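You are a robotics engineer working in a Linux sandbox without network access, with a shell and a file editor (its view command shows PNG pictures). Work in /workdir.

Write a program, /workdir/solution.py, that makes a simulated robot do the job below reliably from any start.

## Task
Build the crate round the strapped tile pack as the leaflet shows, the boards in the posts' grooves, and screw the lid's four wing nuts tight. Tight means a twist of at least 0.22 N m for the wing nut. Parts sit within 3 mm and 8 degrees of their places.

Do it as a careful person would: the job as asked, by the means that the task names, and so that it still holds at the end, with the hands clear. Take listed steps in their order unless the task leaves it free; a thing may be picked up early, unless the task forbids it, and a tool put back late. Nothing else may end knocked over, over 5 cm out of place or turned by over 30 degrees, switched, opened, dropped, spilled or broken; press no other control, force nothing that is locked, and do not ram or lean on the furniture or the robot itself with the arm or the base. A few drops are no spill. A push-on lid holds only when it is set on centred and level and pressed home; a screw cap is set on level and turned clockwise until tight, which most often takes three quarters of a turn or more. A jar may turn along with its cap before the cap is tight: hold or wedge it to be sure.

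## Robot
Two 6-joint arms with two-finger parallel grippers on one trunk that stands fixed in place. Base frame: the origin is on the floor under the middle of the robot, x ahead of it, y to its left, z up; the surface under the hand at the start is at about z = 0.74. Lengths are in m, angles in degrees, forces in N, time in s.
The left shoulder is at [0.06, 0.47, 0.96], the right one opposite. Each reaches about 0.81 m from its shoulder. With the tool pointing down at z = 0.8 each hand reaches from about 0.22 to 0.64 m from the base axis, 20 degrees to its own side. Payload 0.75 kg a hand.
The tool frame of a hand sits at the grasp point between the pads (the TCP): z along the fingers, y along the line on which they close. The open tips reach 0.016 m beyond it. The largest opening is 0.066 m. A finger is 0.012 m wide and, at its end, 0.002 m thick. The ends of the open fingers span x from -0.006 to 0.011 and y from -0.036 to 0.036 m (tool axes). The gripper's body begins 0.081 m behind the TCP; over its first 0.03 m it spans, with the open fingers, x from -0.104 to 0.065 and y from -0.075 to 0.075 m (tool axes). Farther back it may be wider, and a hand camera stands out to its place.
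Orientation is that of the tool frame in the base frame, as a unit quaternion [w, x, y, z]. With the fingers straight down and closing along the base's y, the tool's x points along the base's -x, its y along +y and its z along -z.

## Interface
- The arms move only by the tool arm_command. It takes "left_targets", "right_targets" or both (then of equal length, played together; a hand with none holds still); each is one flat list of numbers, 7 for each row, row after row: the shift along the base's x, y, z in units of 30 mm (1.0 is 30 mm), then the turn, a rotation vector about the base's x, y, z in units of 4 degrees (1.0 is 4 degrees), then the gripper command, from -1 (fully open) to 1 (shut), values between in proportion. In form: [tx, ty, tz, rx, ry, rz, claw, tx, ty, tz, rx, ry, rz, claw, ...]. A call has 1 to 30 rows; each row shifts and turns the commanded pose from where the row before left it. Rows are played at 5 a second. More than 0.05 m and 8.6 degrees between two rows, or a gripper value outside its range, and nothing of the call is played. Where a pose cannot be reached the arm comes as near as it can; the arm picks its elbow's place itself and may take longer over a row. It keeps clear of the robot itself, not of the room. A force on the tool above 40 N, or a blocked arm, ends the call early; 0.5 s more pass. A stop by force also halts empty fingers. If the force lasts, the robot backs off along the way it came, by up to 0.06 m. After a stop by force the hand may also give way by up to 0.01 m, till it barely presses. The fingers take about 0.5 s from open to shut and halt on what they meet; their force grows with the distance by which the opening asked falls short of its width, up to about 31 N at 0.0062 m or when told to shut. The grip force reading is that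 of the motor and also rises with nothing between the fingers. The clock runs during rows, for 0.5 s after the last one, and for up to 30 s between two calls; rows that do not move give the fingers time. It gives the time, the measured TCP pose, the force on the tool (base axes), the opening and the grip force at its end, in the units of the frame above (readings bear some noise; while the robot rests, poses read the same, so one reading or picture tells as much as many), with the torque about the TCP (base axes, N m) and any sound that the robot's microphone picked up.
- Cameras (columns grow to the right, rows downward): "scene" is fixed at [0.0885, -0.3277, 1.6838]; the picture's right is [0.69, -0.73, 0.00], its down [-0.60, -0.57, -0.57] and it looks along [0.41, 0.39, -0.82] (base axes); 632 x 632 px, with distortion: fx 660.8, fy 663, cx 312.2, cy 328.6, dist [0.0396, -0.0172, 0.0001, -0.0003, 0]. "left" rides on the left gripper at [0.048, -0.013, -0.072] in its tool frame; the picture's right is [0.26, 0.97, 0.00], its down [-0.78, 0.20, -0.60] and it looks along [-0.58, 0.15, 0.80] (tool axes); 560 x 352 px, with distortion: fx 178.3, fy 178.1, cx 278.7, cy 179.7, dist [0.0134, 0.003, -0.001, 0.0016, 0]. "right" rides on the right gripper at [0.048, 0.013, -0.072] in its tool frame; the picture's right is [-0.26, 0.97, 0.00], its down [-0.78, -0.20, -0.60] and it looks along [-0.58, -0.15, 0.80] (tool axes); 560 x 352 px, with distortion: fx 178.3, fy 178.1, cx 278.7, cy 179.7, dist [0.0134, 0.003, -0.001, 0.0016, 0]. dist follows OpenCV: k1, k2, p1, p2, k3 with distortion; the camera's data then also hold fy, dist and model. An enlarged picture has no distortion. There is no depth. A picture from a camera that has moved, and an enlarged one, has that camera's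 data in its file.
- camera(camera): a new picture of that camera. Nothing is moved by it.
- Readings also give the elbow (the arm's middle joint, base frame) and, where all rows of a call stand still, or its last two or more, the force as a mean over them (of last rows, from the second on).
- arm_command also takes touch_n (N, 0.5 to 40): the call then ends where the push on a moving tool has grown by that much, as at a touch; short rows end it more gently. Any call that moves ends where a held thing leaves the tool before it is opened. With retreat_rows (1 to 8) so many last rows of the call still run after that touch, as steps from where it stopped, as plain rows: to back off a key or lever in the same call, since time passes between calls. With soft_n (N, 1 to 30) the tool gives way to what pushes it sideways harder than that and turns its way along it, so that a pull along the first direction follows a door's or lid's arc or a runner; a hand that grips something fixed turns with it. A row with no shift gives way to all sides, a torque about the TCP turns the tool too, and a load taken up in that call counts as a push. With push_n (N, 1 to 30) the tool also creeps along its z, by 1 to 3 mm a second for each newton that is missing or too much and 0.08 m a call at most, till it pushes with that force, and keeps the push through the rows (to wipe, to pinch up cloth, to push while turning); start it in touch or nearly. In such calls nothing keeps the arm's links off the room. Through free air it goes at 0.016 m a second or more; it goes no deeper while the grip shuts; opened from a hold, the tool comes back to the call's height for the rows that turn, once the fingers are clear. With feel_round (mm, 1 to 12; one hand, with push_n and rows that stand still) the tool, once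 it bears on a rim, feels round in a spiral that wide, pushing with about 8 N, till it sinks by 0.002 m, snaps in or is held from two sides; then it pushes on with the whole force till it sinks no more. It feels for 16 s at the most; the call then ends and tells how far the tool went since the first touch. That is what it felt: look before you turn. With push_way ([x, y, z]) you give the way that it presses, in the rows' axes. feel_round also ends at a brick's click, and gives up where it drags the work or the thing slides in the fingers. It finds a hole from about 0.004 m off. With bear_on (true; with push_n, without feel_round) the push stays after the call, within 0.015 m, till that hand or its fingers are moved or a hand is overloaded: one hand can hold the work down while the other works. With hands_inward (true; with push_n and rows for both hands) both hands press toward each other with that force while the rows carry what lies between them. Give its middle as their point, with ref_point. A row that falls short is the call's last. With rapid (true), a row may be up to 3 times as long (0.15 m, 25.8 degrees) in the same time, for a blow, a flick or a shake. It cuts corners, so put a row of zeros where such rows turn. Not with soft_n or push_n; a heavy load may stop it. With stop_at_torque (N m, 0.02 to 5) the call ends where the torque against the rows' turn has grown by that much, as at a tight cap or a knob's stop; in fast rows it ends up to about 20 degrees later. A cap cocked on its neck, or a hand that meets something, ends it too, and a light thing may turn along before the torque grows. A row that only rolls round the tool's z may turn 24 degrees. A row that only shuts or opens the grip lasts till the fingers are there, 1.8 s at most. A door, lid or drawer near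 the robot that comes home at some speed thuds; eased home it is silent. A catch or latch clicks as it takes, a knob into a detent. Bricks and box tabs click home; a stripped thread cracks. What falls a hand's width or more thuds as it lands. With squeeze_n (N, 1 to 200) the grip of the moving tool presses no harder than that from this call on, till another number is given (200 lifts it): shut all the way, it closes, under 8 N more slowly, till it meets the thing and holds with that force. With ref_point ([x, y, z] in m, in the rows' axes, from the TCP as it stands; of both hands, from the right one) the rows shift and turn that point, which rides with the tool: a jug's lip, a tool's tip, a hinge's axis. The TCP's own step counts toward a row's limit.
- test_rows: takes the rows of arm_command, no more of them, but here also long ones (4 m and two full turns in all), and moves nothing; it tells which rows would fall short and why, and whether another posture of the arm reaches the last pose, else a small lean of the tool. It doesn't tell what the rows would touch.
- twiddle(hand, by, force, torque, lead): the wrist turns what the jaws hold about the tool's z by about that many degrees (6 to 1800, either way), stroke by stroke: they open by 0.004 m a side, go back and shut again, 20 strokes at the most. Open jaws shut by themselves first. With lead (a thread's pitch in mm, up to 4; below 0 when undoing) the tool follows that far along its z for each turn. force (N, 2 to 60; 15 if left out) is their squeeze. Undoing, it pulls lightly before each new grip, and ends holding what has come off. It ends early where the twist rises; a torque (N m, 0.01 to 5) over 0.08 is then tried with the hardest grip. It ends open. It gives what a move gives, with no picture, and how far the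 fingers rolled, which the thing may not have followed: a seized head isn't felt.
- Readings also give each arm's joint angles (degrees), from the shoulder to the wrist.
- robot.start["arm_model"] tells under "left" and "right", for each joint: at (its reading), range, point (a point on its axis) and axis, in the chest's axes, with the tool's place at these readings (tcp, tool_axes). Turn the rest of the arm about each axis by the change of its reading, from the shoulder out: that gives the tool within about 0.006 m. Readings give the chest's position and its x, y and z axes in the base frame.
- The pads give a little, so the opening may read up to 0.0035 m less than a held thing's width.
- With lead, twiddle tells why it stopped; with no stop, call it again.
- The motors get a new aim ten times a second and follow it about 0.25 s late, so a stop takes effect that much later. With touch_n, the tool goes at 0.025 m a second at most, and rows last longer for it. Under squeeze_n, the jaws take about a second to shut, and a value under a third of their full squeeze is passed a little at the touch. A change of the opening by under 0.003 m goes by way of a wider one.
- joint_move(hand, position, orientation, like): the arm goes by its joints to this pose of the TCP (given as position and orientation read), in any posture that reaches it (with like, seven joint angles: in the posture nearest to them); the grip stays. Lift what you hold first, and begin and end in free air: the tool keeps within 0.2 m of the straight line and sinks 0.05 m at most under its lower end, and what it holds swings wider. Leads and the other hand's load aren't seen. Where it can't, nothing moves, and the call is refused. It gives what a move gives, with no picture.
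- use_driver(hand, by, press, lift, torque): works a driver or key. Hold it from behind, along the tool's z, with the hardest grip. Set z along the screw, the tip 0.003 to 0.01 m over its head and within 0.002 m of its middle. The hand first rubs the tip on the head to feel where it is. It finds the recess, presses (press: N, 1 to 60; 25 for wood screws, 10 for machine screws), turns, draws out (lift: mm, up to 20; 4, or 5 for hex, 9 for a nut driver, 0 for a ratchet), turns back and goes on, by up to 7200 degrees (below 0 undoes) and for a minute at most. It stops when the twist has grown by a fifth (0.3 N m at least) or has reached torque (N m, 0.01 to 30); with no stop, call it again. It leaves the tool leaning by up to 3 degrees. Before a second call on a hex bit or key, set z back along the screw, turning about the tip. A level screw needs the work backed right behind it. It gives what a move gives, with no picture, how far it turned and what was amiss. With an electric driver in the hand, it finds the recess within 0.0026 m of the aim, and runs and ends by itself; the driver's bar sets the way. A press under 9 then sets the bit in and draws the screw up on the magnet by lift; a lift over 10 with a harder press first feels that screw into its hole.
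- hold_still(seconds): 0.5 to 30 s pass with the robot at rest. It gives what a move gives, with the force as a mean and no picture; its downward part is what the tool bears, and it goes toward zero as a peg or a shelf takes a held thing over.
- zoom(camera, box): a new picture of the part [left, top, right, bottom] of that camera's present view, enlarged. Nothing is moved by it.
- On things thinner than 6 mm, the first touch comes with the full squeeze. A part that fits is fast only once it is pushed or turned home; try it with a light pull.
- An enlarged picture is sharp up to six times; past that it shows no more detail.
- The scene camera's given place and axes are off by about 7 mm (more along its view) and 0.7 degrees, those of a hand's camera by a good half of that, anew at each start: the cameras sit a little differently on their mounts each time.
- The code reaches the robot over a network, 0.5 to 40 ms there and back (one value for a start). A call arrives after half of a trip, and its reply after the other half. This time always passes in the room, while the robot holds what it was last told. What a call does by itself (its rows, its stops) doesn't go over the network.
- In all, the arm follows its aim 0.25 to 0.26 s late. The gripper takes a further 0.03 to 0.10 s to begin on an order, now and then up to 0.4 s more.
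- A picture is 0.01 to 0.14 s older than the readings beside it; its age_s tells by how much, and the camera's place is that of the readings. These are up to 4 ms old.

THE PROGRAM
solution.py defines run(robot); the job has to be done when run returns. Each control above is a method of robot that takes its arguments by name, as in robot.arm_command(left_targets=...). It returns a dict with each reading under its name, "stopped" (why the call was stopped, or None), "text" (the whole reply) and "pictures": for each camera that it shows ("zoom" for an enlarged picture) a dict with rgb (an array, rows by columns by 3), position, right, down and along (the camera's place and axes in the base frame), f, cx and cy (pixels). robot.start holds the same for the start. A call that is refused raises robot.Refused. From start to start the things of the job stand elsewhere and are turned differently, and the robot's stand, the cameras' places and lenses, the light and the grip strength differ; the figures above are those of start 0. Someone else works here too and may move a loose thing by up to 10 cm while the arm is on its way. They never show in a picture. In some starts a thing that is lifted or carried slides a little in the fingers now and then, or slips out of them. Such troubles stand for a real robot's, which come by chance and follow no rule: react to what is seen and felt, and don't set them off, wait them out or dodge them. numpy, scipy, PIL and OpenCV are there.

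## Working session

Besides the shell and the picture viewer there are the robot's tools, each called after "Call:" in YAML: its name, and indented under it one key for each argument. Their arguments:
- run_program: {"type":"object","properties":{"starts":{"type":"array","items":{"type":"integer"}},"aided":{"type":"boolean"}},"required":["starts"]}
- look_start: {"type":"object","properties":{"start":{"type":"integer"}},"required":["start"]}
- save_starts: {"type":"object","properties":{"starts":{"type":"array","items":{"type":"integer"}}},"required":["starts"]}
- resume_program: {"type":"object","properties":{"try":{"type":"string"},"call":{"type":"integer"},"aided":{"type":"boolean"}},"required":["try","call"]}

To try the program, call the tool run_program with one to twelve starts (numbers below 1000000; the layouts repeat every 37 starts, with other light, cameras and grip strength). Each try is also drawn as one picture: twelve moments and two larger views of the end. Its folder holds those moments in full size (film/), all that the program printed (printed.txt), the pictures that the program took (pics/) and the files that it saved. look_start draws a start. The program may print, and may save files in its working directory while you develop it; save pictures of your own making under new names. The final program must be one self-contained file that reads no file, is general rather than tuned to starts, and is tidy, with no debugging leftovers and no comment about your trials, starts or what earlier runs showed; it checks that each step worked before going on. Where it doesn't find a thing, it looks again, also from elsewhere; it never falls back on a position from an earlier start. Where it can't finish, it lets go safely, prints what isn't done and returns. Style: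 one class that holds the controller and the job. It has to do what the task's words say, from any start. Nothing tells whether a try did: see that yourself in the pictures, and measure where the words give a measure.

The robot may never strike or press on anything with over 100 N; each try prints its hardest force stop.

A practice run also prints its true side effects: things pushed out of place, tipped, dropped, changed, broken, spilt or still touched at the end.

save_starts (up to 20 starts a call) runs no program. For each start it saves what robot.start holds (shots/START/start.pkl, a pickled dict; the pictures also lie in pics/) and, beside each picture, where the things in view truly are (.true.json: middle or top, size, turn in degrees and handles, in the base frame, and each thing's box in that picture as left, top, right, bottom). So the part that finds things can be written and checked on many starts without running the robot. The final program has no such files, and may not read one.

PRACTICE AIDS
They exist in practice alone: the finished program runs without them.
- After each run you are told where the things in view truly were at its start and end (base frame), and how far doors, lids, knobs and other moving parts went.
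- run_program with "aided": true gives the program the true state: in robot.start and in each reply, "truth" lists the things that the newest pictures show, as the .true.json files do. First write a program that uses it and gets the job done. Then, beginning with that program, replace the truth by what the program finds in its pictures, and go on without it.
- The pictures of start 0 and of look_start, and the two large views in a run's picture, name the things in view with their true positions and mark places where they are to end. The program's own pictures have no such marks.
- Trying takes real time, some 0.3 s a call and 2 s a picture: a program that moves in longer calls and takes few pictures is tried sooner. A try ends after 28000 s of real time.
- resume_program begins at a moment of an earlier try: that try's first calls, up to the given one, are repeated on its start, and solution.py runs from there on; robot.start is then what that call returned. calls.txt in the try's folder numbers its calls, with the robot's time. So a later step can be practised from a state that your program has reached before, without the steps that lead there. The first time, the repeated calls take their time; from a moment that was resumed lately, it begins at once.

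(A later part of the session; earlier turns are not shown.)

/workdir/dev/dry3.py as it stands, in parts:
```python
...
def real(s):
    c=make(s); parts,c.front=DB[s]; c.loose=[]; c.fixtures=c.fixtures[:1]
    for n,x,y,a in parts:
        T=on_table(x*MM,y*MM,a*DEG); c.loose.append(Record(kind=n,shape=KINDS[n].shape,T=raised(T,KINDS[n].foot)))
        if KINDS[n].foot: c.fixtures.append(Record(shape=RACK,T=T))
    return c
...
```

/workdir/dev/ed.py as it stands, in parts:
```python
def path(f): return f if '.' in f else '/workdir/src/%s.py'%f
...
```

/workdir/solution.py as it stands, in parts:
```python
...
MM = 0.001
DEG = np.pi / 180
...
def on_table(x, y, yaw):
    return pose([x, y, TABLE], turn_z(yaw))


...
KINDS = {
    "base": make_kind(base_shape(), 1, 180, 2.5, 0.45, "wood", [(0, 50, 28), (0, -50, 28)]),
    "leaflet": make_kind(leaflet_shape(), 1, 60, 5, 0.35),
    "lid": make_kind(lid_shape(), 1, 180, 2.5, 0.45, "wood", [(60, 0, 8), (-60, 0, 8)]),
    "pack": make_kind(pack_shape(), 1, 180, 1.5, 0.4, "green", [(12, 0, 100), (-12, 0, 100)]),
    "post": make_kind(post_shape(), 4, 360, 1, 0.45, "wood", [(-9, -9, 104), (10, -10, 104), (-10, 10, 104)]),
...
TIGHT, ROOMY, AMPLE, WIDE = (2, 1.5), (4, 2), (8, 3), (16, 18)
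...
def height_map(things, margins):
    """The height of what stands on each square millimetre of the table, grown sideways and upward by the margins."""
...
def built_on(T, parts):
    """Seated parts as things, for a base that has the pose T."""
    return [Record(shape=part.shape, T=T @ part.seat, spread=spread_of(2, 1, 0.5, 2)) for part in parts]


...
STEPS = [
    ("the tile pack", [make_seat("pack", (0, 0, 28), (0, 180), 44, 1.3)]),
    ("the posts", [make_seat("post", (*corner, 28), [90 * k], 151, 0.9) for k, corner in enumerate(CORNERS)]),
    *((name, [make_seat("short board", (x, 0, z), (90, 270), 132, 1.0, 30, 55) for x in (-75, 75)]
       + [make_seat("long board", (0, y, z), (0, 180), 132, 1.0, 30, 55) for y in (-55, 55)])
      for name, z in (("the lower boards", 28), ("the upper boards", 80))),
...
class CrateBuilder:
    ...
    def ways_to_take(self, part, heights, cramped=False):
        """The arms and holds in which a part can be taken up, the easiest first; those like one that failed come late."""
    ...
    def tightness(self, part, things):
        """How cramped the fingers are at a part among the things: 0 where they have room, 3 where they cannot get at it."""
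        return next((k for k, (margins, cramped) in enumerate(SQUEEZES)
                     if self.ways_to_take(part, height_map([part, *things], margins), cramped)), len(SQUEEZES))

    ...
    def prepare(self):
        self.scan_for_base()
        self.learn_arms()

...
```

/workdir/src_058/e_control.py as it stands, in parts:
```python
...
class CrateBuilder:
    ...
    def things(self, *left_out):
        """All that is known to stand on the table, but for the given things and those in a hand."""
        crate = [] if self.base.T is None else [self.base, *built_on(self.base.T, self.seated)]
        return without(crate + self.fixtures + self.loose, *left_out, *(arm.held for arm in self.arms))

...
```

Call:
run_program:
  starts: [261,301,302,303,304,305,306,307,308,309,310,311]

```text
start 261: the program ran to its end; ended at 2032 s after 1402 calls; force stops 0; side effects: none; picture: runs/062_start261/film.png
truly, at the start (base frame, m): crate base middle [0.513, 0.061, 0.815], turned 171.0 degrees; strapped tile pack middle [0.555, 0.365, 0.79], turned 17.0 degrees; grooved post middle [0.353, 0.069, 0.792], turned 60.0 degrees; grooved post middle [0.429, 0.456, 0.792], turned -100.0 degrees; grooved post middle [0.275, 0.117, 0.792], turned -154.0 degrees; grooved post middle [0.403, 0.276, 0.792], turned -116.0 degrees; long side board middle [0.464, 0.244, 0.774], turned -93.0 degrees; long side board middle [0.504, 0.242, 0.774], turned -93.0 degrees; long side board middle [0.544, 0.24, 0.774], turned -93.0 degrees; long side board middle [0.584, 0.238, 0.774], turned -93.0 degrees; short side board middle [0.34, -0.269, 0.774], turned 7.0 degrees; short side board middle [0.336, -0.229, 0.774], turned 7.0 degrees; short side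 board middle [0.331, -0.189, 0.774], turned 7.0 degrees; short side board middle [0.326, -0.15, 0.774], turned 7.0 degrees; crate lid middle [0.483, -0.151, 0.756], turned 94.0 degrees; wing nut middle [0.254, -0.203, 0.75], turned 103.0 degrees
truly, at the end (base frame, m): crate base middle [0.326, 0.037, 0.815], turned -110.0 degrees; strapped tile pack middle [0.326, 0.036, 0.818], turned -110.0 degrees; grooved post middle [0.3, 0.127, 0.82], turned -110.0 degrees; grooved post middle [0.352, -0.052, 0.82], turned 69.0 degrees; grooved post middle [0.249, -0.014, 0.82], turned -22.0 degrees; grooved post middle [0.403, 0.088, 0.82], turned 154.0 degrees; long side board middle [0.377, 0.018, 0.794], turned 71.0 degrees; long side board middle [0.275, 0.056, 0.846], turned 70.0 degrees; long side board middle [0.275, 0.056, 0.794], turned 70.0 degrees; long side board middle [0.377, 0.018, 0.846], turned -109.0 degrees; short side board middle [0.352, 0.108, 0.794], turned 160.0 degrees; short side board middle [0.352, 0.108, 0.846], turned 160.0 degrees; short side board middle [0.301, -0.033, 0.846], turned -20.0 degrees; short side board middle [0.301, -0.033, 0.794], turned -20.0 degrees; crate lid middle [0.327, 0.038, 0.888], turned -110.0 degrees; wing nut middle [0.301, 0.126, 0.89], turned 158.0 degrees
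The crate is built. The wing nuts took twists of 0.35, 0.34, 0.49, 0.40 N m.

start 301: the program ran to its end; ended at 2182 s after 1528 calls; force stops 2, the hardest at 40 N; side effects: none; picture: runs/062_start301/film.png
truly, at the start (base frame, m): crate base middle [0.542, -0.078, 0.815], turned 87.0 degrees; strapped tile pack middle [0.66, 0.384, 0.79], turned 18.0 degrees; grooved post middle [0.401, 0.39, 0.792], turned -70.0 degrees; grooved post middle [0.388, 0.229, 0.792], turned -179.0 degrees; grooved post middle [0.415, 0.027, 0.792], turned -157.0 degrees; grooved post middle [0.423, 0.176, 0.792], turned -61.0 degrees; long side board middle [0.555, 0.248, 0.774], turned -88.0 degrees; long side board middle [0.595, 0.249, 0.774], turned -88.0 degrees; long side board middle [0.635, 0.251, 0.774], turned -88.0 degrees; long side board middle [0.675, 0.252, 0.774], turned -88.0 degrees; short side board middle [0.353, -0.322, 0.774], turned 0.0 degrees; short side board middle [0.353, -0.282, 0.774], turned 0.0 degrees; short side board middle [0.353, -0.242, 0.774], turned 0.0 degrees; short side board middle [0.353, -0.202, 0.774], turned 0.0 degrees; crate lid middle [0.597, -0.293, 0.756], turned -178.0 degrees; wing nut middle [0.405, -0.035, 0.75], turned 52.0 degrees
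truly, at the end (base frame, m): crate base middle [0.353, 0.003, 0.815], turned 90.0 degrees; grooved post middle [0.299, -0.072, 0.82], turned -5.0 degrees; grooved post middle [0.408, 0.078, 0.82], turned -179.0 degrees; grooved post middle [0.409, -0.072, 0.82], turned 90.0 degrees; grooved post middle [0.298, 0.078, 0.82], turned -87.0 degrees; long side board middle [0.3, 0.003, 0.794], turned 91.0 degrees; long side board middle [0.408, 0.003, 0.794], turned -90.0 degrees; long side board middle [0.3, 0.003, 0.846], turned -89.0 degrees; long side board middle [0.409, 0.004, 0.846], turned -90.0 degrees; short side board middle [0.353, 0.079, 0.846], turned 180.0 degrees; short side board middle [0.355, -0.072, 0.846], turned -179.0 degrees; short side board middle [0.353, 0.079, 0.794], turned 180.0 degrees; short side board middle [0.354, -0.072, 0.794], turned -180.0 degrees; crate lid middle [0.354, 0.004, 0.888], turned -90.0 degrees; wing nut middle [0.299, -0.072, 0.89], turned 61.0 degrees; wing nut middle [0.297, 0.078, 0.89], turned 118.0 degrees
The crate is built. The wing nuts took twists of 0.39, 0.37, 0.38, 0.46 N m.

start 302: the program ran to its end; ended at 2083 s after 1449 calls; force stops 0; side effects: none; picture: runs/062_start302/film.png
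truly, at the start (base frame, m): crate base middle [0.425, -0.001, 0.815], turned -11.0 degrees; strapped tile pack middle [0.515, 0.327, 0.79], turned 19.0 degrees; grooved post middle [0.595, 0.027, 0.792], turned 112.0 degrees; grooved post middle [0.3, 0.334, 0.792], turned -36.0 degrees; grooved post middle [0.615, 0.185, 0.792], turned -127.0 degrees; grooved post middle [0.281, 0.405, 0.792], turned -35.0 degrees; long side board middle [0.39, 0.214, 0.774], turned -98.0 degrees; long side board middle [0.43, 0.208, 0.774], turned -98.0 degrees; long side board middle [0.469, 0.203, 0.774], turned -98.0 degrees; long side board middle [0.509, 0.198, 0.774], turned -98.0 degrees; short side board middle [0.388, -0.415, 0.774], turned 8.0 degrees; short side board middle [0.383, -0.376, 0.774], turned 8.0 degrees; short side board middle [0.378, -0.336, 0.774], turned 8.0 degrees; short side board middle [0.372, -0.297, 0.774], turned 8.0 degrees; crate lid middle [0.699, -0.475, 0.756], turned -147.0 degrees; wing nut middle [0.335, -0.159, 0.75], turned 36.0 degrees
truly, at the end (base frame, m): crate base middle [0.326, 0.001, 0.815], turned -2.0 degrees; strapped tile pack middle [0.326, 0.002, 0.818], turned -2.0 degrees; grooved post middle [0.399, -0.056, 0.82], turned 83.0 degrees; grooved post middle [0.254, 0.058, 0.82], turned -96.0 degrees; grooved post middle [0.25, -0.051, 0.82], turned 2.0 degrees; grooved post middle [0.404, 0.054, 0.82], turned 179.0 degrees; long side board middle [0.329, 0.055, 0.794], turned 179.0 degrees; long side board middle [0.325, -0.052, 0.794], turned -2.0 degrees; long side board middle [0.328, 0.055, 0.846], turned 179.0 degrees; long side board middle [0.325, -0.052, 0.846], turned 178.0 degrees; short side board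 middle [0.251, 0.004, 0.794], turned -92.0 degrees; crate lid middle [0.327, 0.001, 0.888], turned 178.0 degrees; wing nut middle [0.25, -0.051, 0.89], turned -67.0 degrees; wing nut middle [0.403, 0.053, 0.89], turned 169.0 degrees; wing nut middle [0.253, 0.059, 0.89], turned -53.0 degrees; wing nut middle [0.399, -0.056, 0.89], turned -82.0 degrees
The crate is built. The wing nuts took twists of 0.32, 0.32, 0.32, 0.41 N m.

start 303: the program ran to its end; ended at 2352 s after 1592 calls; force stops 0; side effects: none; picture: runs/062_start303/film.png
truly, at the start (base frame, m): crate base middle [0.474, 0.024, 0.815], turned -86.0 degrees; strapped tile pack middle [0.455, 0.399, 0.79], turned 13.0 degrees; grooved post middle [0.342, 0.228, 0.792], turned 138.0 degrees; grooved post middle [0.311, -0.017, 0.792], turned -43.0 degrees; grooved post middle [0.674, 0.326, 0.792], turned -129.0 degrees; grooved post middle [0.422, 0.175, 0.792], turned 73.0 degrees; long side board middle [0.432, 0.284, 0.774], turned -83.0 degrees; long side board middle [0.472, 0.289, 0.774], turned -83.0 degrees; long side board middle [0.511, 0.294, 0.774], turned -83.0 degrees; long side board middle [0.551, 0.298, 0.774], turned -83.0 degrees; short side board middle [0.339, -0.24, 0.774], turned 14.0 degrees; short side board middle [0.329, -0.201, 0.774], turned 14.0 degrees; short side board middle [0.32, -0.162, 0.774], turned 14.0 degrees; short side board middle [0.31, -0.123, 0.774], turned 14.0 degrees; crate lid middle [0.493, -0.233, 0.756], turned -80.0 degrees; wing nut middle [0.657, -0.317, 0.75], turned 2.0 degrees
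truly, at the end (base frame, m): crate base middle [0.347, 0.023, 0.815], turned -97.0 degrees; strapped tile pack middle [0.347, 0.023, 0.818], turned 83.0 degrees; grooved post middle [0.302, 0.104, 0.82], turned -99.0 degrees; grooved post middle [0.285, -0.045, 0.82], turned -9.0 degrees; grooved post middle [0.393, -0.057, 0.82], turned 84.0 degrees; grooved post middle [0.41, 0.091, 0.82], turned 174.0 degrees; long side board middle [0.402, 0.017, 0.846], turned 83.0 degrees; long side board middle [0.293, 0.029, 0.846], turned 84.0 degrees; long side board middle [0.402, 0.017, 0.794], turned 84.0 degrees; long side board middle [0.293, 0.029, 0.794], turned 84.0 degrees; short side board middle [0.356, 0.097, 0.794], turned 173.0 degrees; short side board middle [0.339, -0.052, 0.846], turned -6.0 degrees; short side board middle [0.339, -0.051, 0.794], turned -6.0 degrees; short side board middle [0.356, 0.097, 0.846], turned -7.0 degrees; crate lid middle [0.349, 0.022, 0.888], turned 83.0 degrees; wing nut middle [0.302, 0.104, 0.89], turned 125.0 degrees
The crate is built. The wing nuts took twists of 0.38, 0.37, 0.36, 0.39 N m.

start 304: the program ran to its end; ended at 2077 s after 1437 calls; force stops 0; side effects: none; picture: runs/062_start304/film.png
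truly, at the start (base frame, m): crate base middle [0.4, 0.048, 0.815], turned 176.0 degrees; strapped tile pack middle [0.423, 0.412, 0.79], turned 28.0 degrees; grooved post middle [0.27, 0.51, 0.792], turned -73.0 degrees; grooved post middle [0.353, 0.282, 0.792], turned -101.0 degrees; grooved post middle [0.591, 0.091, 0.792], turned -68.0 degrees; grooved post middle [0.559, 0.397, 0.792], turned 172.0 degrees; long side board middle [0.486, 0.269, 0.774], turned -109.0 degrees; long side board middle [0.523, 0.256, 0.774], turned -109.0 degrees; long side board middle [0.561, 0.243, 0.774], turned -109.0 degrees; long side board middle [0.599, 0.23, 0.774], turned -109.0 degrees; short side board middle [0.311, -0.256, 0.774], turned 10.0 degrees; short side board middle [0.304, -0.217, 0.774], turned 10.0 degrees; short side board middle [0.297, -0.178, 0.774], turned 10.0 degrees; short side board middle [0.29, -0.138, 0.774], turned 10.0 degrees; crate lid middle [0.458, -0.175, 0.756], turned -93.0 degrees; wing nut middle [0.381, -0.353, 0.75], turned -72.0 degrees
truly, at the end (base frame, m): crate base middle [0.329, 0.057, 0.815], turned -121.0 degrees; strapped tile pack middle [0.329, 0.056, 0.818], turned -122.0 degrees; grooved post middle [0.414, 0.092, 0.82], turned 143.0 degrees; grooved post middle [0.321, 0.15, 0.82], turned -122.0 degrees; grooved post middle [0.336, -0.035, 0.82], turned 63.0 degrees; grooved post middle [0.243, 0.022, 0.82], turned -27.0 degrees; long side board middle [0.282, 0.087, 0.846], turned -122.0 degrees; long side board middle [0.374, 0.029, 0.794], turned -121.0 degrees; long side board middle [0.281, 0.086, 0.794], turned -122.0 degrees; long side board middle [0.374, 0.029, 0.846], turned -121.0 degrees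; short side board middle [0.367, 0.122, 0.794], turned 149.0 degrees; short side board middle [0.367, 0.122, 0.846], turned 149.0 degrees; short side board middle [0.29, -0.007, 0.846], turned -33.0 degrees; short side board middle [0.29, -0.007, 0.794], turned -33.0 degrees; crate lid middle [0.328, 0.056, 0.888], turned 58.0 degrees; wing nut middle [0.243, 0.021, 0.89], turned 102.0 degrees
A step is broken off, because the nut is not where it was.
The crate is built. The wing nuts took twists of 0.33, 0.40, 0.32, 0.38 N m.

start 305: the program ran to its end; ended at 2213 s after 1522 calls; force stops 0; side effects: none; picture: runs/062_start305/film.png
truly, at the start (base frame, m): crate base middle [0.471, 0.02, 0.815], turned 170.0 degrees; strapped tile pack middle [0.513, 0.382, 0.79], turned 5.0 degrees; grooved post middle [0.261, 0.045, 0.792], turned 46.0 degrees; grooved post middle [0.343, 0.346, 0.792], turned 138.0 degrees; grooved post middle [0.66, 0.288, 0.792], turned -168.0 degrees; grooved post middle [0.327, 0.159, 0.792], turned 84.0 degrees; long side board middle [0.404, 0.226, 0.774], turned -84.0 degrees; long side board middle [0.444, 0.23, 0.774], turned -84.0 degrees; long side board middle [0.483, 0.234, 0.774], turned -84.0 degrees; long side board middle [0.523, 0.238, 0.774], turned -84.0 degrees; short side board middle [0.304, -0.257, 0.774], turned -1.0 degrees; short side board middle [0.305, -0.217, 0.774], turned -1.0 degrees; short side board middle [0.306, -0.177, 0.774], turned -1.0 degrees; short side board middle [0.307, -0.137, 0.774], turned -1.0 degrees; crate lid middle [0.579, -0.359, 0.756], turned 175.0 degrees; wing nut middle [0.323, -0.475, 0.75], turned 88.0 degrees
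truly, at the end (base frame, m): crate base middle [0.32, 0.0, 0.815], turned 178.0 degrees; strapped tile pack middle [0.321, 0.0, 0.818], turned -2.0 degrees; grooved post middle [0.244, -0.052, 0.82], turned 3.0 degrees; grooved post middle [0.396, 0.053, 0.82], turned -180.0 degrees; grooved post middle [0.394, -0.057, 0.82], turned 89.0 degrees; grooved post middle [0.247, 0.058, 0.82], turned -93.0 degrees; long side board middle [0.322, 0.055, 0.794], turned -2.0 degrees; long side board middle [0.319, -0.054, 0.794], turned 177.0 degrees; long side board middle [0.322, 0.055, 0.846], turned -2.0 degrees; long side board middle [0.32, -0.054, 0.846], turned -3.0 degrees; short side board middle [0.245, 0.003, 0.846], turned 88.0 degrees; short side board middle [0.245, 0.003, 0.794], turned 88.0 degrees; short side board middle [0.395, -0.002, 0.794], turned 89.0 degrees; crate lid middle [0.321, -0.001, 0.888], turned -2.0 degrees; wing nut middle [0.394, -0.057, 0.89], turned 99.0 degrees; wing nut middle [0.397, 0.053, 0.89], turned 174.0 degrees
The crate is built. The wing nuts took twists of 0.33, 0.33, 0.34, 0.33 N m.

start 306: the program ran to its end; ended at 2036 s after 1428 calls; force stops 0; side effects: none; picture: runs/062_start306/film.png
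truly, at the start (base frame, m): crate base middle [0.288, -0.018, 0.815], turned 84.0 degrees; strapped tile pack middle [0.513, 0.381, 0.79], turned 6.0 degrees; grooved post middle [0.309, 0.151, 0.792], turned -102.0 degrees; grooved post middle [0.337, 0.266, 0.792], turned -144.0 degrees; grooved post middle [0.558, 0.097, 0.792], turned -120.0 degrees; grooved post middle [0.255, 0.135, 0.792], turned 94.0 degrees; long side board middle [0.424, 0.242, 0.774], turned -70.0 degrees; long side board middle [0.462, 0.256, 0.774], turned -70.0 degrees; long side board middle [0.499, 0.269, 0.774], turned -70.0 degrees; long side board middle [0.537, 0.282, 0.774], turned -70.0 degrees; short side board middle [0.36, -0.321, 0.774], turned 12.0 degrees; short side board middle [0.352, -0.282, 0.774], turned 12.0 degrees; short side board middle [0.344, -0.243, 0.774], turned 12.0 degrees; short side board middle [0.335, -0.204, 0.774], turned 12.0 degrees; crate lid middle [0.476, -0.036, 0.756], turned 92.0 degrees; wing nut middle [0.483, -0.3, 0.75], turned 30.0 degrees
truly, at the end (base frame, m): crate base middle [0.287, -0.019, 0.815], turned 84.0 degrees; strapped tile pack middle [0.288, -0.019, 0.818], turned -96.0 degrees; grooved post middle [0.24, 0.061, 0.82], turned -96.0 degrees; grooved post middle [0.225, -0.088, 0.82], turned -10.0 degrees; grooved post middle [0.334, -0.1, 0.82], turned 84.0 degrees; grooved post middle [0.349, 0.049, 0.82], turned 170.0 degrees; long side board middle [0.341, -0.025, 0.794], turned 85.0 degrees; long side board middle [0.341, -0.026, 0.846], turned 85.0 degrees; long side board middle [0.233, -0.014, 0.846], turned -95.0 degrees; long side board middle [0.233, -0.014, 0.794], turned -95.0 degrees; short side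 board middle [0.295, 0.056, 0.846], turned 174.0 degrees; short side board middle [0.28, -0.094, 0.846], turned 175.0 degrees; short side board middle [0.294, 0.056, 0.794], turned 174.0 degrees; short side board middle [0.279, -0.095, 0.794], turned -6.0 degrees; crate lid middle [0.287, -0.019, 0.888], turned 84.0 degrees; wing nut middle [0.334, -0.1, 0.89], turned 92.0 degrees
The crate is built. The wing nuts took twists of 0.32, 0.39, 0.32, 0.41 N m.

start 307: the program ran to its end; ended at 2208 s after 1515 calls; force stops 0; side effects: none; picture: runs/062_start307/film.png
truly, at the start (base frame, m): crate base middle [0.402, 0.054, 0.815], turned -39.0 degrees; strapped tile pack middle [0.529, 0.463, 0.79], turned 7.0 degrees; grooved post middle [0.653, 0.114, 0.792], turned 7.0 degrees; grooved post middle [0.663, 0.35, 0.792], turned -39.0 degrees; grooved post middle [0.319, 0.285, 0.792], turned 102.0 degrees; grooved post middle [0.307, 0.481, 0.792], turned 47.0 degrees; long side board middle [0.46, 0.298, 0.774], turned -65.0 degrees; long side board middle [0.496, 0.314, 0.774], turned -65.0 degrees; long side board middle [0.533, 0.331, 0.774], turned -65.0 degrees; long side board middle [0.569, 0.348, 0.774], turned -65.0 degrees; short side board middle [0.354, -0.253, 0.774], turned 3.0 degrees; short side board middle [0.352, -0.213, 0.774], turned 3.0 degrees; short side board middle [0.35, -0.173, 0.774], turned 3.0 degrees; short side board middle [0.348, -0.133, 0.774], turned 3.0 degrees; crate lid middle [0.526, -0.19, 0.756], turned -89.0 degrees; wing nut middle [0.41, -0.468, 0.75], turned -43.0 degrees
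truly, at the end (base frame, m): crate base middle [0.312, 0.02, 0.815], turned -90.0 degrees; strapped tile pack middle [0.313, 0.019, 0.818], turned -91.0 degrees; grooved post middle [0.367, -0.056, 0.82], turned 90.0 degrees; grooved post middle [0.257, -0.054, 0.82], turned -2.0 degrees; grooved post middle [0.368, 0.094, 0.82], turned 179.0 degrees; grooved post middle [0.258, 0.096, 0.82], turned -90.0 degrees; long side board middle [0.367, 0.019, 0.794], turned -90.0 degrees; long side board middle [0.258, 0.02, 0.794], turned -90.0 degrees; long side board middle [0.258, 0.02, 0.846], turned -90.0 degrees; long side board middle [0.368, 0.018, 0.846], turned 90.0 degrees; short side board middle [0.313, 0.095, 0.794], turned -1.0 degrees; short side board middle [0.313, 0.095, 0.846], turned 179.0 degrees; crate lid middle [0.312, 0.019, 0.888], turned -91.0 degrees; wing nut middle [0.257, -0.055, 0.89], turned 112.0 degrees; wing nut middle [0.258, 0.095, 0.89], turned -56.0 degrees; wing nut middle [0.368, 0.094, 0.89], turned -33.0 degrees
The crate is built. The wing nuts took twists of 0.41, 0.37, 0.34, 0.35 N m.

start 308: the program ran to its end; ended at 2226 s after 1623 calls; force stops 0; side effects: none; picture: runs/062_start308/film.png
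truly, at the start (base frame, m): crate base middle [0.37, 0.118, 0.815], turned 148.0 degrees; strapped tile pack middle [0.406, 0.474, 0.79], turned -30.0 degrees; grooved post middle [0.279, 0.336, 0.792], turned 93.0 degrees; grooved post middle [0.662, 0.362, 0.792], turned 84.0 degrees; grooved post middle [0.546, 0.12, 0.792], turned -59.0 degrees; grooved post middle [0.277, 0.543, 0.792], turned -81.0 degrees; long side board middle [0.356, 0.322, 0.774], turned -85.0 degrees; long side board middle [0.395, 0.326, 0.774], turned -85.0 degrees; long side board middle [0.435, 0.329, 0.774], turned -85.0 degrees; long side board middle [0.475, 0.333, 0.774], turned -85.0 degrees; short side board middle [0.303, -0.235, 0.774], turned 0.0 degrees; short side board middle [0.302, -0.195, 0.774], turned 0.0 degrees; short side board middle [0.302, -0.155, 0.774], turned 0.0 degrees; short side board middle [0.302, -0.115, 0.774], turned 0.0 degrees; crate lid middle [0.471, -0.162, 0.756], turned -93.0 degrees; wing nut middle [0.29, -0.411, 0.75], turned -14.0 degrees
truly, at the end (base frame, m): crate base middle [0.29, 0.039, 0.815], turned 89.0 degrees; strapped tile pack middle [0.29, 0.038, 0.818], turned 89.0 degrees; grooved post middle [0.237, 0.116, 0.82], turned -92.0 degrees; grooved post middle [0.343, -0.037, 0.82], turned 89.0 degrees; grooved post middle [0.234, -0.035, 0.82], turned 0.0 degrees; grooved post middle [0.347, 0.112, 0.82], turned 179.0 degrees; long side board middle [0.345, 0.038, 0.846], turned -91.0 degrees; long side board middle [0.235, 0.04, 0.846], turned -91.0 degrees; long side board middle [0.345, 0.038, 0.794], turned -91.0 degrees; long side board middle [0.235, 0.04, 0.794], turned -91.0 degrees; short side board middle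 [0.292, 0.114, 0.846], turned 179.0 degrees; short side board middle [0.291, 0.114, 0.794], turned 178.0 degrees; crate lid middle [0.291, 0.039, 0.888], turned 89.0 degrees; wing nut middle [0.237, 0.115, 0.89], turned -22.0 degrees; wing nut middle [0.234, -0.034, 0.89], turned -102.0 degrees; wing nut middle [0.347, 0.113, 0.89], turned -7.0 degrees
A step is broken off, because not all parts are to be seen: short board.
The crate is built. The wing nuts took twists of 0.32, 0.42, 0.35, 0.33 N m.

start 309: the program ran to its end; ended at 1964 s after 1380 calls; force stops 0; side effects: none; picture: runs/062_start309/film.png
truly, at the start (base frame, m): crate base middle [0.329, 0.063, 0.815], turned -2.0 degrees; strapped tile pack middle [0.473, 0.458, 0.79], turned 27.0 degrees; grooved post middle [0.271, 0.513, 0.792], turned 171.0 degrees; grooved post middle [0.544, 0.116, 0.792], turned -75.0 degrees; grooved post middle [0.604, 0.518, 0.792], turned -11.0 degrees; grooved post middle [0.337, 0.328, 0.792], turned 61.0 degrees; long side board middle [0.416, 0.316, 0.774], turned -89.0 degrees; long side board middle [0.456, 0.317, 0.774], turned -89.0 degrees; long side board middle [0.496, 0.318, 0.774], turned -89.0 degrees; long side board middle [0.536, 0.319, 0.774], turned -89.0 degrees; short side board middle [0.291, -0.231, 0.774], turned 4.0 degrees; short side board middle [0.288, -0.191, 0.774], turned 4.0 degrees; short side board middle [0.285, -0.151, 0.774], turned 4.0 degrees; short side board middle [0.283, -0.111, 0.774], turned 4.0 degrees; crate lid middle [0.482, -0.165, 0.756], turned -95.0 degrees; wing nut middle [0.602, -0.218, 0.75], turned -70.0 degrees
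truly, at the end (base frame, m): crate base middle [0.298, 0.015, 0.815], turned -2.0 degrees; strapped tile pack middle [0.299, 0.015, 0.818], turned 178.0 degrees; grooved post middle [0.226, 0.073, 0.82], turned -92.0 degrees; grooved post middle [0.376, 0.067, 0.82], turned 178.0 degrees; grooved post middle [0.222, -0.037, 0.82], turned 4.0 degrees; long side board middle [0.297, -0.039, 0.846], turned 177.0 degrees; long side board middle [0.3, 0.07, 0.846], turned 178.0 degrees; long side board middle [0.297, -0.04, 0.794], turned 177.0 degrees; long side board middle [0.302, 0.069, 0.794], turned 178.0 degrees; short side board middle [0.224, 0.018, 0.794], turned 87.0 degrees; crate lid middle [0.299, 0.015, 0.888], turned -2.0 degrees; wing nut middle [0.222, -0.038, 0.89], turned 109.0 degrees; wing nut middle [0.372, -0.043, 0.89], turned 69.0 degrees; wing nut middle [0.375, 0.067, 0.89], turned 143.0 degrees; wing nut middle [0.22, -0.093, 0.75], turned 57.0 degrees; board holder middle [0.473, 0.317, 0.751], turned -88.0 degrees
A step is broken off, because the short board has slid in the fingers.
A step is broken off, because the nut has slipped out of the fingers.
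A step is broken off, because there is no way to bring the next part into reach.
A step is broken off, because there is no way to bring the next part into reach.
A step is broken off, because there is no way to bring the next part into reach.
A step is broken off, because there is no way to bring the next part into reach.
A step is broken off, because there is no way to bring the next part into reach.
A step is broken off, because there is no way to bring the next part into reach.
Not done: the wing nuts, because there is no way to bring the next part into reach.

start 310: the program ran to its end; ended at 2337 s after 1667 calls; force stops 1, the hardest at 40 N; side effects: cr base is still touched; picture: runs/062_start310/film.png
truly, at the start (base frame, m): crate base middle [0.556, 0.111, 0.815], turned 94.0 degrees; strapped tile pack middle [0.558, 0.531, 0.79], turned -30.0 degrees; grooved post middle [0.374, 0.358, 0.792], turned -50.0 degrees; grooved post middle [0.429, 0.507, 0.792], turned 178.0 degrees; grooved post middle [0.313, 0.263, 0.792], turned 11.0 degrees; grooved post middle [0.419, 0.68, 0.792], turned 14.0 degrees; long side board middle [0.481, 0.362, 0.774], turned -121.0 degrees; long side board middle [0.515, 0.341, 0.774], turned -121.0 degrees; long side board middle [0.549, 0.321, 0.774], turned -121.0 degrees; long side board middle [0.584, 0.3, 0.774], turned -121.0 degrees; short side board middle [0.297, -0.166, 0.774], turned -23.0 degrees; short side board middle [0.313, -0.13, 0.774], turned -23.0 degrees; short side board middle [0.329, -0.093, 0.774], turned -23.0 degrees; short side board middle [0.344, -0.056, 0.774], turned -23.0 degrees; crate lid middle [0.509, -0.136, 0.756], turned -1.0 degrees; wing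 nut middle [0.704, -0.268, 0.75], turned -20.0 degrees
truly, at the end (base frame, m): crate base middle [0.254, 0.1, 0.815], turned 86.0 degrees; strapped tile pack middle [0.254, 0.101, 0.818], turned 86.0 degrees; grooved post middle [0.194, 0.029, 0.82], turned -4.0 degrees; grooved post middle [0.206, 0.179, 0.82], turned -94.0 degrees; grooved post middle [0.315, 0.171, 0.82], turned 175.0 degrees; grooved post middle [0.304, 0.022, 0.82], turned 87.0 degrees; long side board middle [0.309, 0.097, 0.846], turned -94.0 degrees; long side board middle [0.2, 0.104, 0.794], turned 85.0 degrees; long side board middle [0.309, 0.097, 0.794], turned 86.0 degrees; long side board middle [0.2, 0.104, 0.846], turned -95.0 degrees; short side board middle [0.26, 0.176, 0.846], turned -4.0 degrees; short side board middle [0.248, 0.026, 0.846], turned 176.0 degrees; short side board middle [0.26, 0.176, 0.794], turned 176.0 degrees; short side board middle [0.248, 0.025, 0.794], turned -4.0 degrees; crate lid middle [0.255, 0.101, 0.888], turned 86.0 degrees; wing nut middle [0.205, 0.179, 0.89], turned 86.0 degrees
A step is broken off, because the nut is cocked between the fingers.
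A step is broken off, because the crate is not where it was.
A step is broken off, because the nut does not get tight.
A step is broken off, because the nut is cocked between the fingers.
The crate is built. The wing nuts took twists of 0.36, 0.37, 0.48, 0.45 N m.

start 311: the program ran to its end; ended at 1977 s after 1411 calls; force stops 1, the hardest at 40 N; side effects: none; picture: runs/062_start311/film.png
truly, at the start (base frame, m): crate base middle [0.346, -0.008, 0.815], turned -179.0 degrees; strapped tile pack middle [0.417, 0.35, 0.79], turned 13.0 degrees; grooved post middle [0.276, 0.133, 0.792], turned -165.0 degrees; grooved post middle [0.578, 0.361, 0.792], turned 174.0 degrees; grooved post middle [0.328, 0.341, 0.792], turned 24.0 degrees; grooved post middle [0.664, 0.396, 0.792], turned 76.0 degrees; long side board middle [0.411, 0.187, 0.774], turned -118.0 degrees; long side board middle [0.447, 0.168, 0.774], turned -118.0 degrees; long side board middle [0.482, 0.15, 0.774], turned -118.0 degrees; long side board middle [0.518, 0.131, 0.774], turned -118.0 degrees; short side board middle [0.314, -0.26, 0.774], turned -9.0 degrees; short side board middle [0.32, -0.22, 0.774], turned -9.0 degrees; short side board middle [0.327, -0.181, 0.774], turned -9.0 degrees; short side board middle [0.333, -0.141, 0.774], turned -9.0 degrees; crate lid middle [0.506, -0.243, 0.756], turned 83.0 degrees; wing nut middle [0.375, -0.435, 0.75], turned 109.0 degrees
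truly, at the end (base frame, m): crate base middle [0.314, 0.007, 0.815], turned 179.0 degrees; strapped tile pack middle [0.315, 0.007, 0.818], turned 179.0 degrees; grooved post middle [0.241, 0.063, 0.82], turned -91.0 degrees; grooved post middle [0.39, 0.06, 0.82], turned 174.0 degrees; grooved post middle [0.238, -0.047, 0.82], turned -1.0 degrees; grooved post middle [0.388, -0.05, 0.82], turned 89.0 degrees; long side board middle [0.315, 0.062, 0.794], turned 179.0 degrees; long side board middle [0.314, -0.049, 0.794], turned -1.0 degrees; long side board middle [0.315, 0.062, 0.846], turned 179.0 degrees; long side board middle [0.314, -0.049, 0.846], turned -1.0 degrees; short side board middle [0.388, 0.004, 0.846], turned -90.0 degrees; short side board middle [0.239, 0.007, 0.846], turned 89.0 degrees; short side board middle [0.388, 0.005, 0.794], turned -90.0 degrees; short side board middle [0.239, 0.008, 0.794], turned 89.0 degrees; crate lid middle [0.315, 0.007, 0.888], turned 178.0 degrees; wing nut middle [0.39, 0.06, 0.89], turned -38.0 degrees
The crate is built. The wing nuts took twists of 0.33, 0.35, 0.34, 0.35 N m.
```

View /workdir/runs/062_start310/film.png

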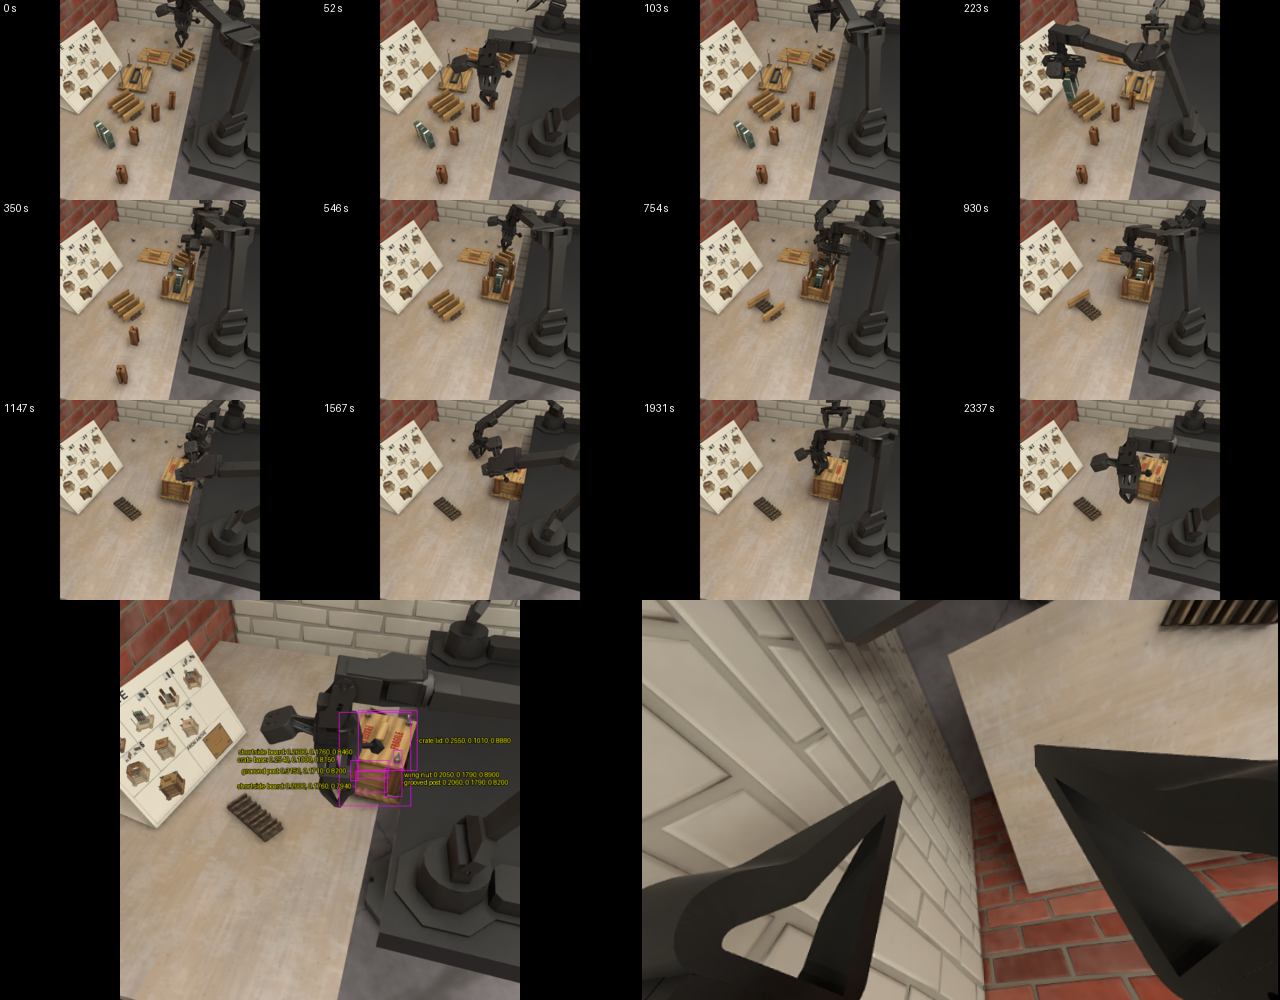

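View /workdir/runs/062_start309/film.png

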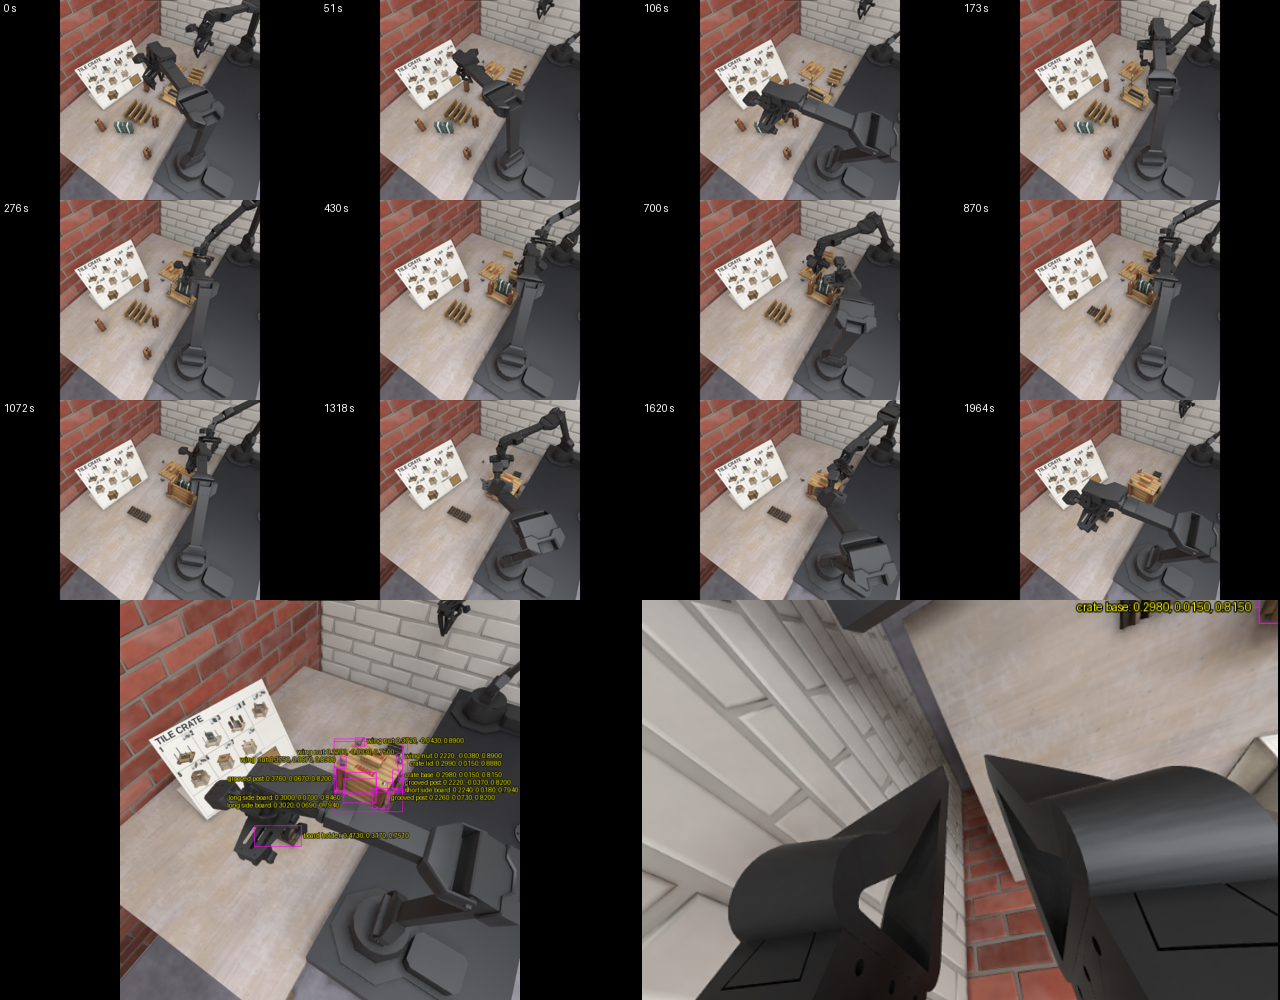

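```bash
cd /workdir; cp solution.py final_062.py; cp -r src src_062; cd dev; cat > /tmp/t309.py <<'E'
import sys; sys.path.insert(0,'/workdir/dev')
from dry3 import *
def state(x,y,a,front=0.2):
    c=real(13); c.__class__=Dry2; c.out=[]; c.minq=99; c.minroom=1; c.rng=np.random.default_rng(0); c.victim=None; c.prepare()
    c.base.T=on_table(0.298,0.015,-2*DEG); c.seated=[]
    for _,seats in STEPS:
        for s in seats[:3 if seats[0].kind=='nut' else 9]: c.seated.append(Record(kind=s.kind,shape=KINDS[s.kind].shape,seat=s.poses[0],place=s,twist=0.3))
    c.loose=[Record(kind='nut',shape=KINDS['nut'].shape,T=on_table(x,y,a*DEG))]
    return c
if __name__=='__main__':
    c=state(0.22,-0.093,57); n=c.loose[0]; print(c.front,[f1(t.T[:2,3]/MM) for t in c.fixtures])
    crate=[c.base,*built_on(c.base.T,c.seated)]
    for name,th in (('all',c.things()),('crate',crate),('plate',c.fixtures[:1]),('racks',c.fixtures[1:]),('crate+plate',crate+c.fixtures[:1]),('crate+racks',crate+c.fixtures[1:])):
        print(name,c.tightness(n,th),[(w.arm.hand,w.hold.tilt,w.hold.width,'%.1f'%w.cost) for w in c.ways_to_take(n,height_map([n,*th],TIGHT),True)[:3]])
E
python3 /tmp/t309.py; sed -n 260,330p ../src/e_control.py
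```

```text
0.184 ['[0. 0.]', '[537.4 320.4]', '[456.8 318. ]', '[497.7 319.4]', '[417.5 316.6]', '[ 286.3 -110.3]', '[ 289.6 -151.8]', '[ 294.9 -229.3]', '[ 292.3 -191.2]']
all 3 []
crate 2 [('right', -20, 0.004200000000000001, '4.2'), ('right', -10, 0.004200000000000001, '4.7'), ('right', -20, 0.004200000000000001, '5.5')]
plate 0 [('right', -20, 0.038, '1.3'), ('right', 0, 0.004200000000000001, '1.6'), ('right', 30, 0.038, '1.8')]
racks 0 [('right', 0, 0.038, '0.0'), ('right', 0, 0.038, '0.0'), ('left', 10, 0.038, '0.4')]
crate+plate 3 []
crate+racks 2 [('right', -20, 0.004200000000000001, '4.2'), ('right', -10, 0.004200000000000001, '4.7'), ('right', -20, 0.004200000000000001, '5.5')]
        raise RuntimeError("the %s arm was stopped on its way" % arm.hand)

    def tuck_in(self, arm):
        """Bends a stretched arm one joint at a time, since friction in shoulder and elbow at once reads as a great force."""
        heights = height_map(self.things(), WIDE)
        for change in np.array([(0, -8, 0, 0, 8, 0), (0, 0, 12, 0, -12, 0)]) * DEG:
            if not arm.aim_known:
                self.renew_aim(arm)
            q = self.joints(arm) + change
            points = arm_points(arm.stand, q, arm.gap, self.load_points(arm))
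            if within_reach(q) and self.keeps_apart(arm, q) and rise_to_clear(heights, points) < 0.01:
                self.follow((arm, self.joint_path(arm, self.joints(arm), q, 0.012)), learn=0)

    @staticmethod
    def parking_pose(arm):
        return pointing([0.3, 0.5 * arm.side, 1.08], 7 * DEG * arm.side, 0)

    def parked(self, arm):
        return apart(self.tool(arm), self.parking_pose(arm))[0] < 0.05

    def park(self, arm, **options):
        if not self.parked(arm):
            self.travel(arm, self.parking_pose(arm), **options)

    def send_away(self, arm):
        """Parks an arm that is in the other one's way, if need be after the other one."""
        try:
            self.park(arm, other_yields=False)
        except RuntimeError:
            self.park(arm.other, other_yields=False)
            self.park(arm, other_yields=False)
```

Call:
save_starts:
  starts: [309]

```text
shots/309: start.pkl, pics/000_scene.true.json, pics/000_right.true.json, pics/000_left.true.json
```

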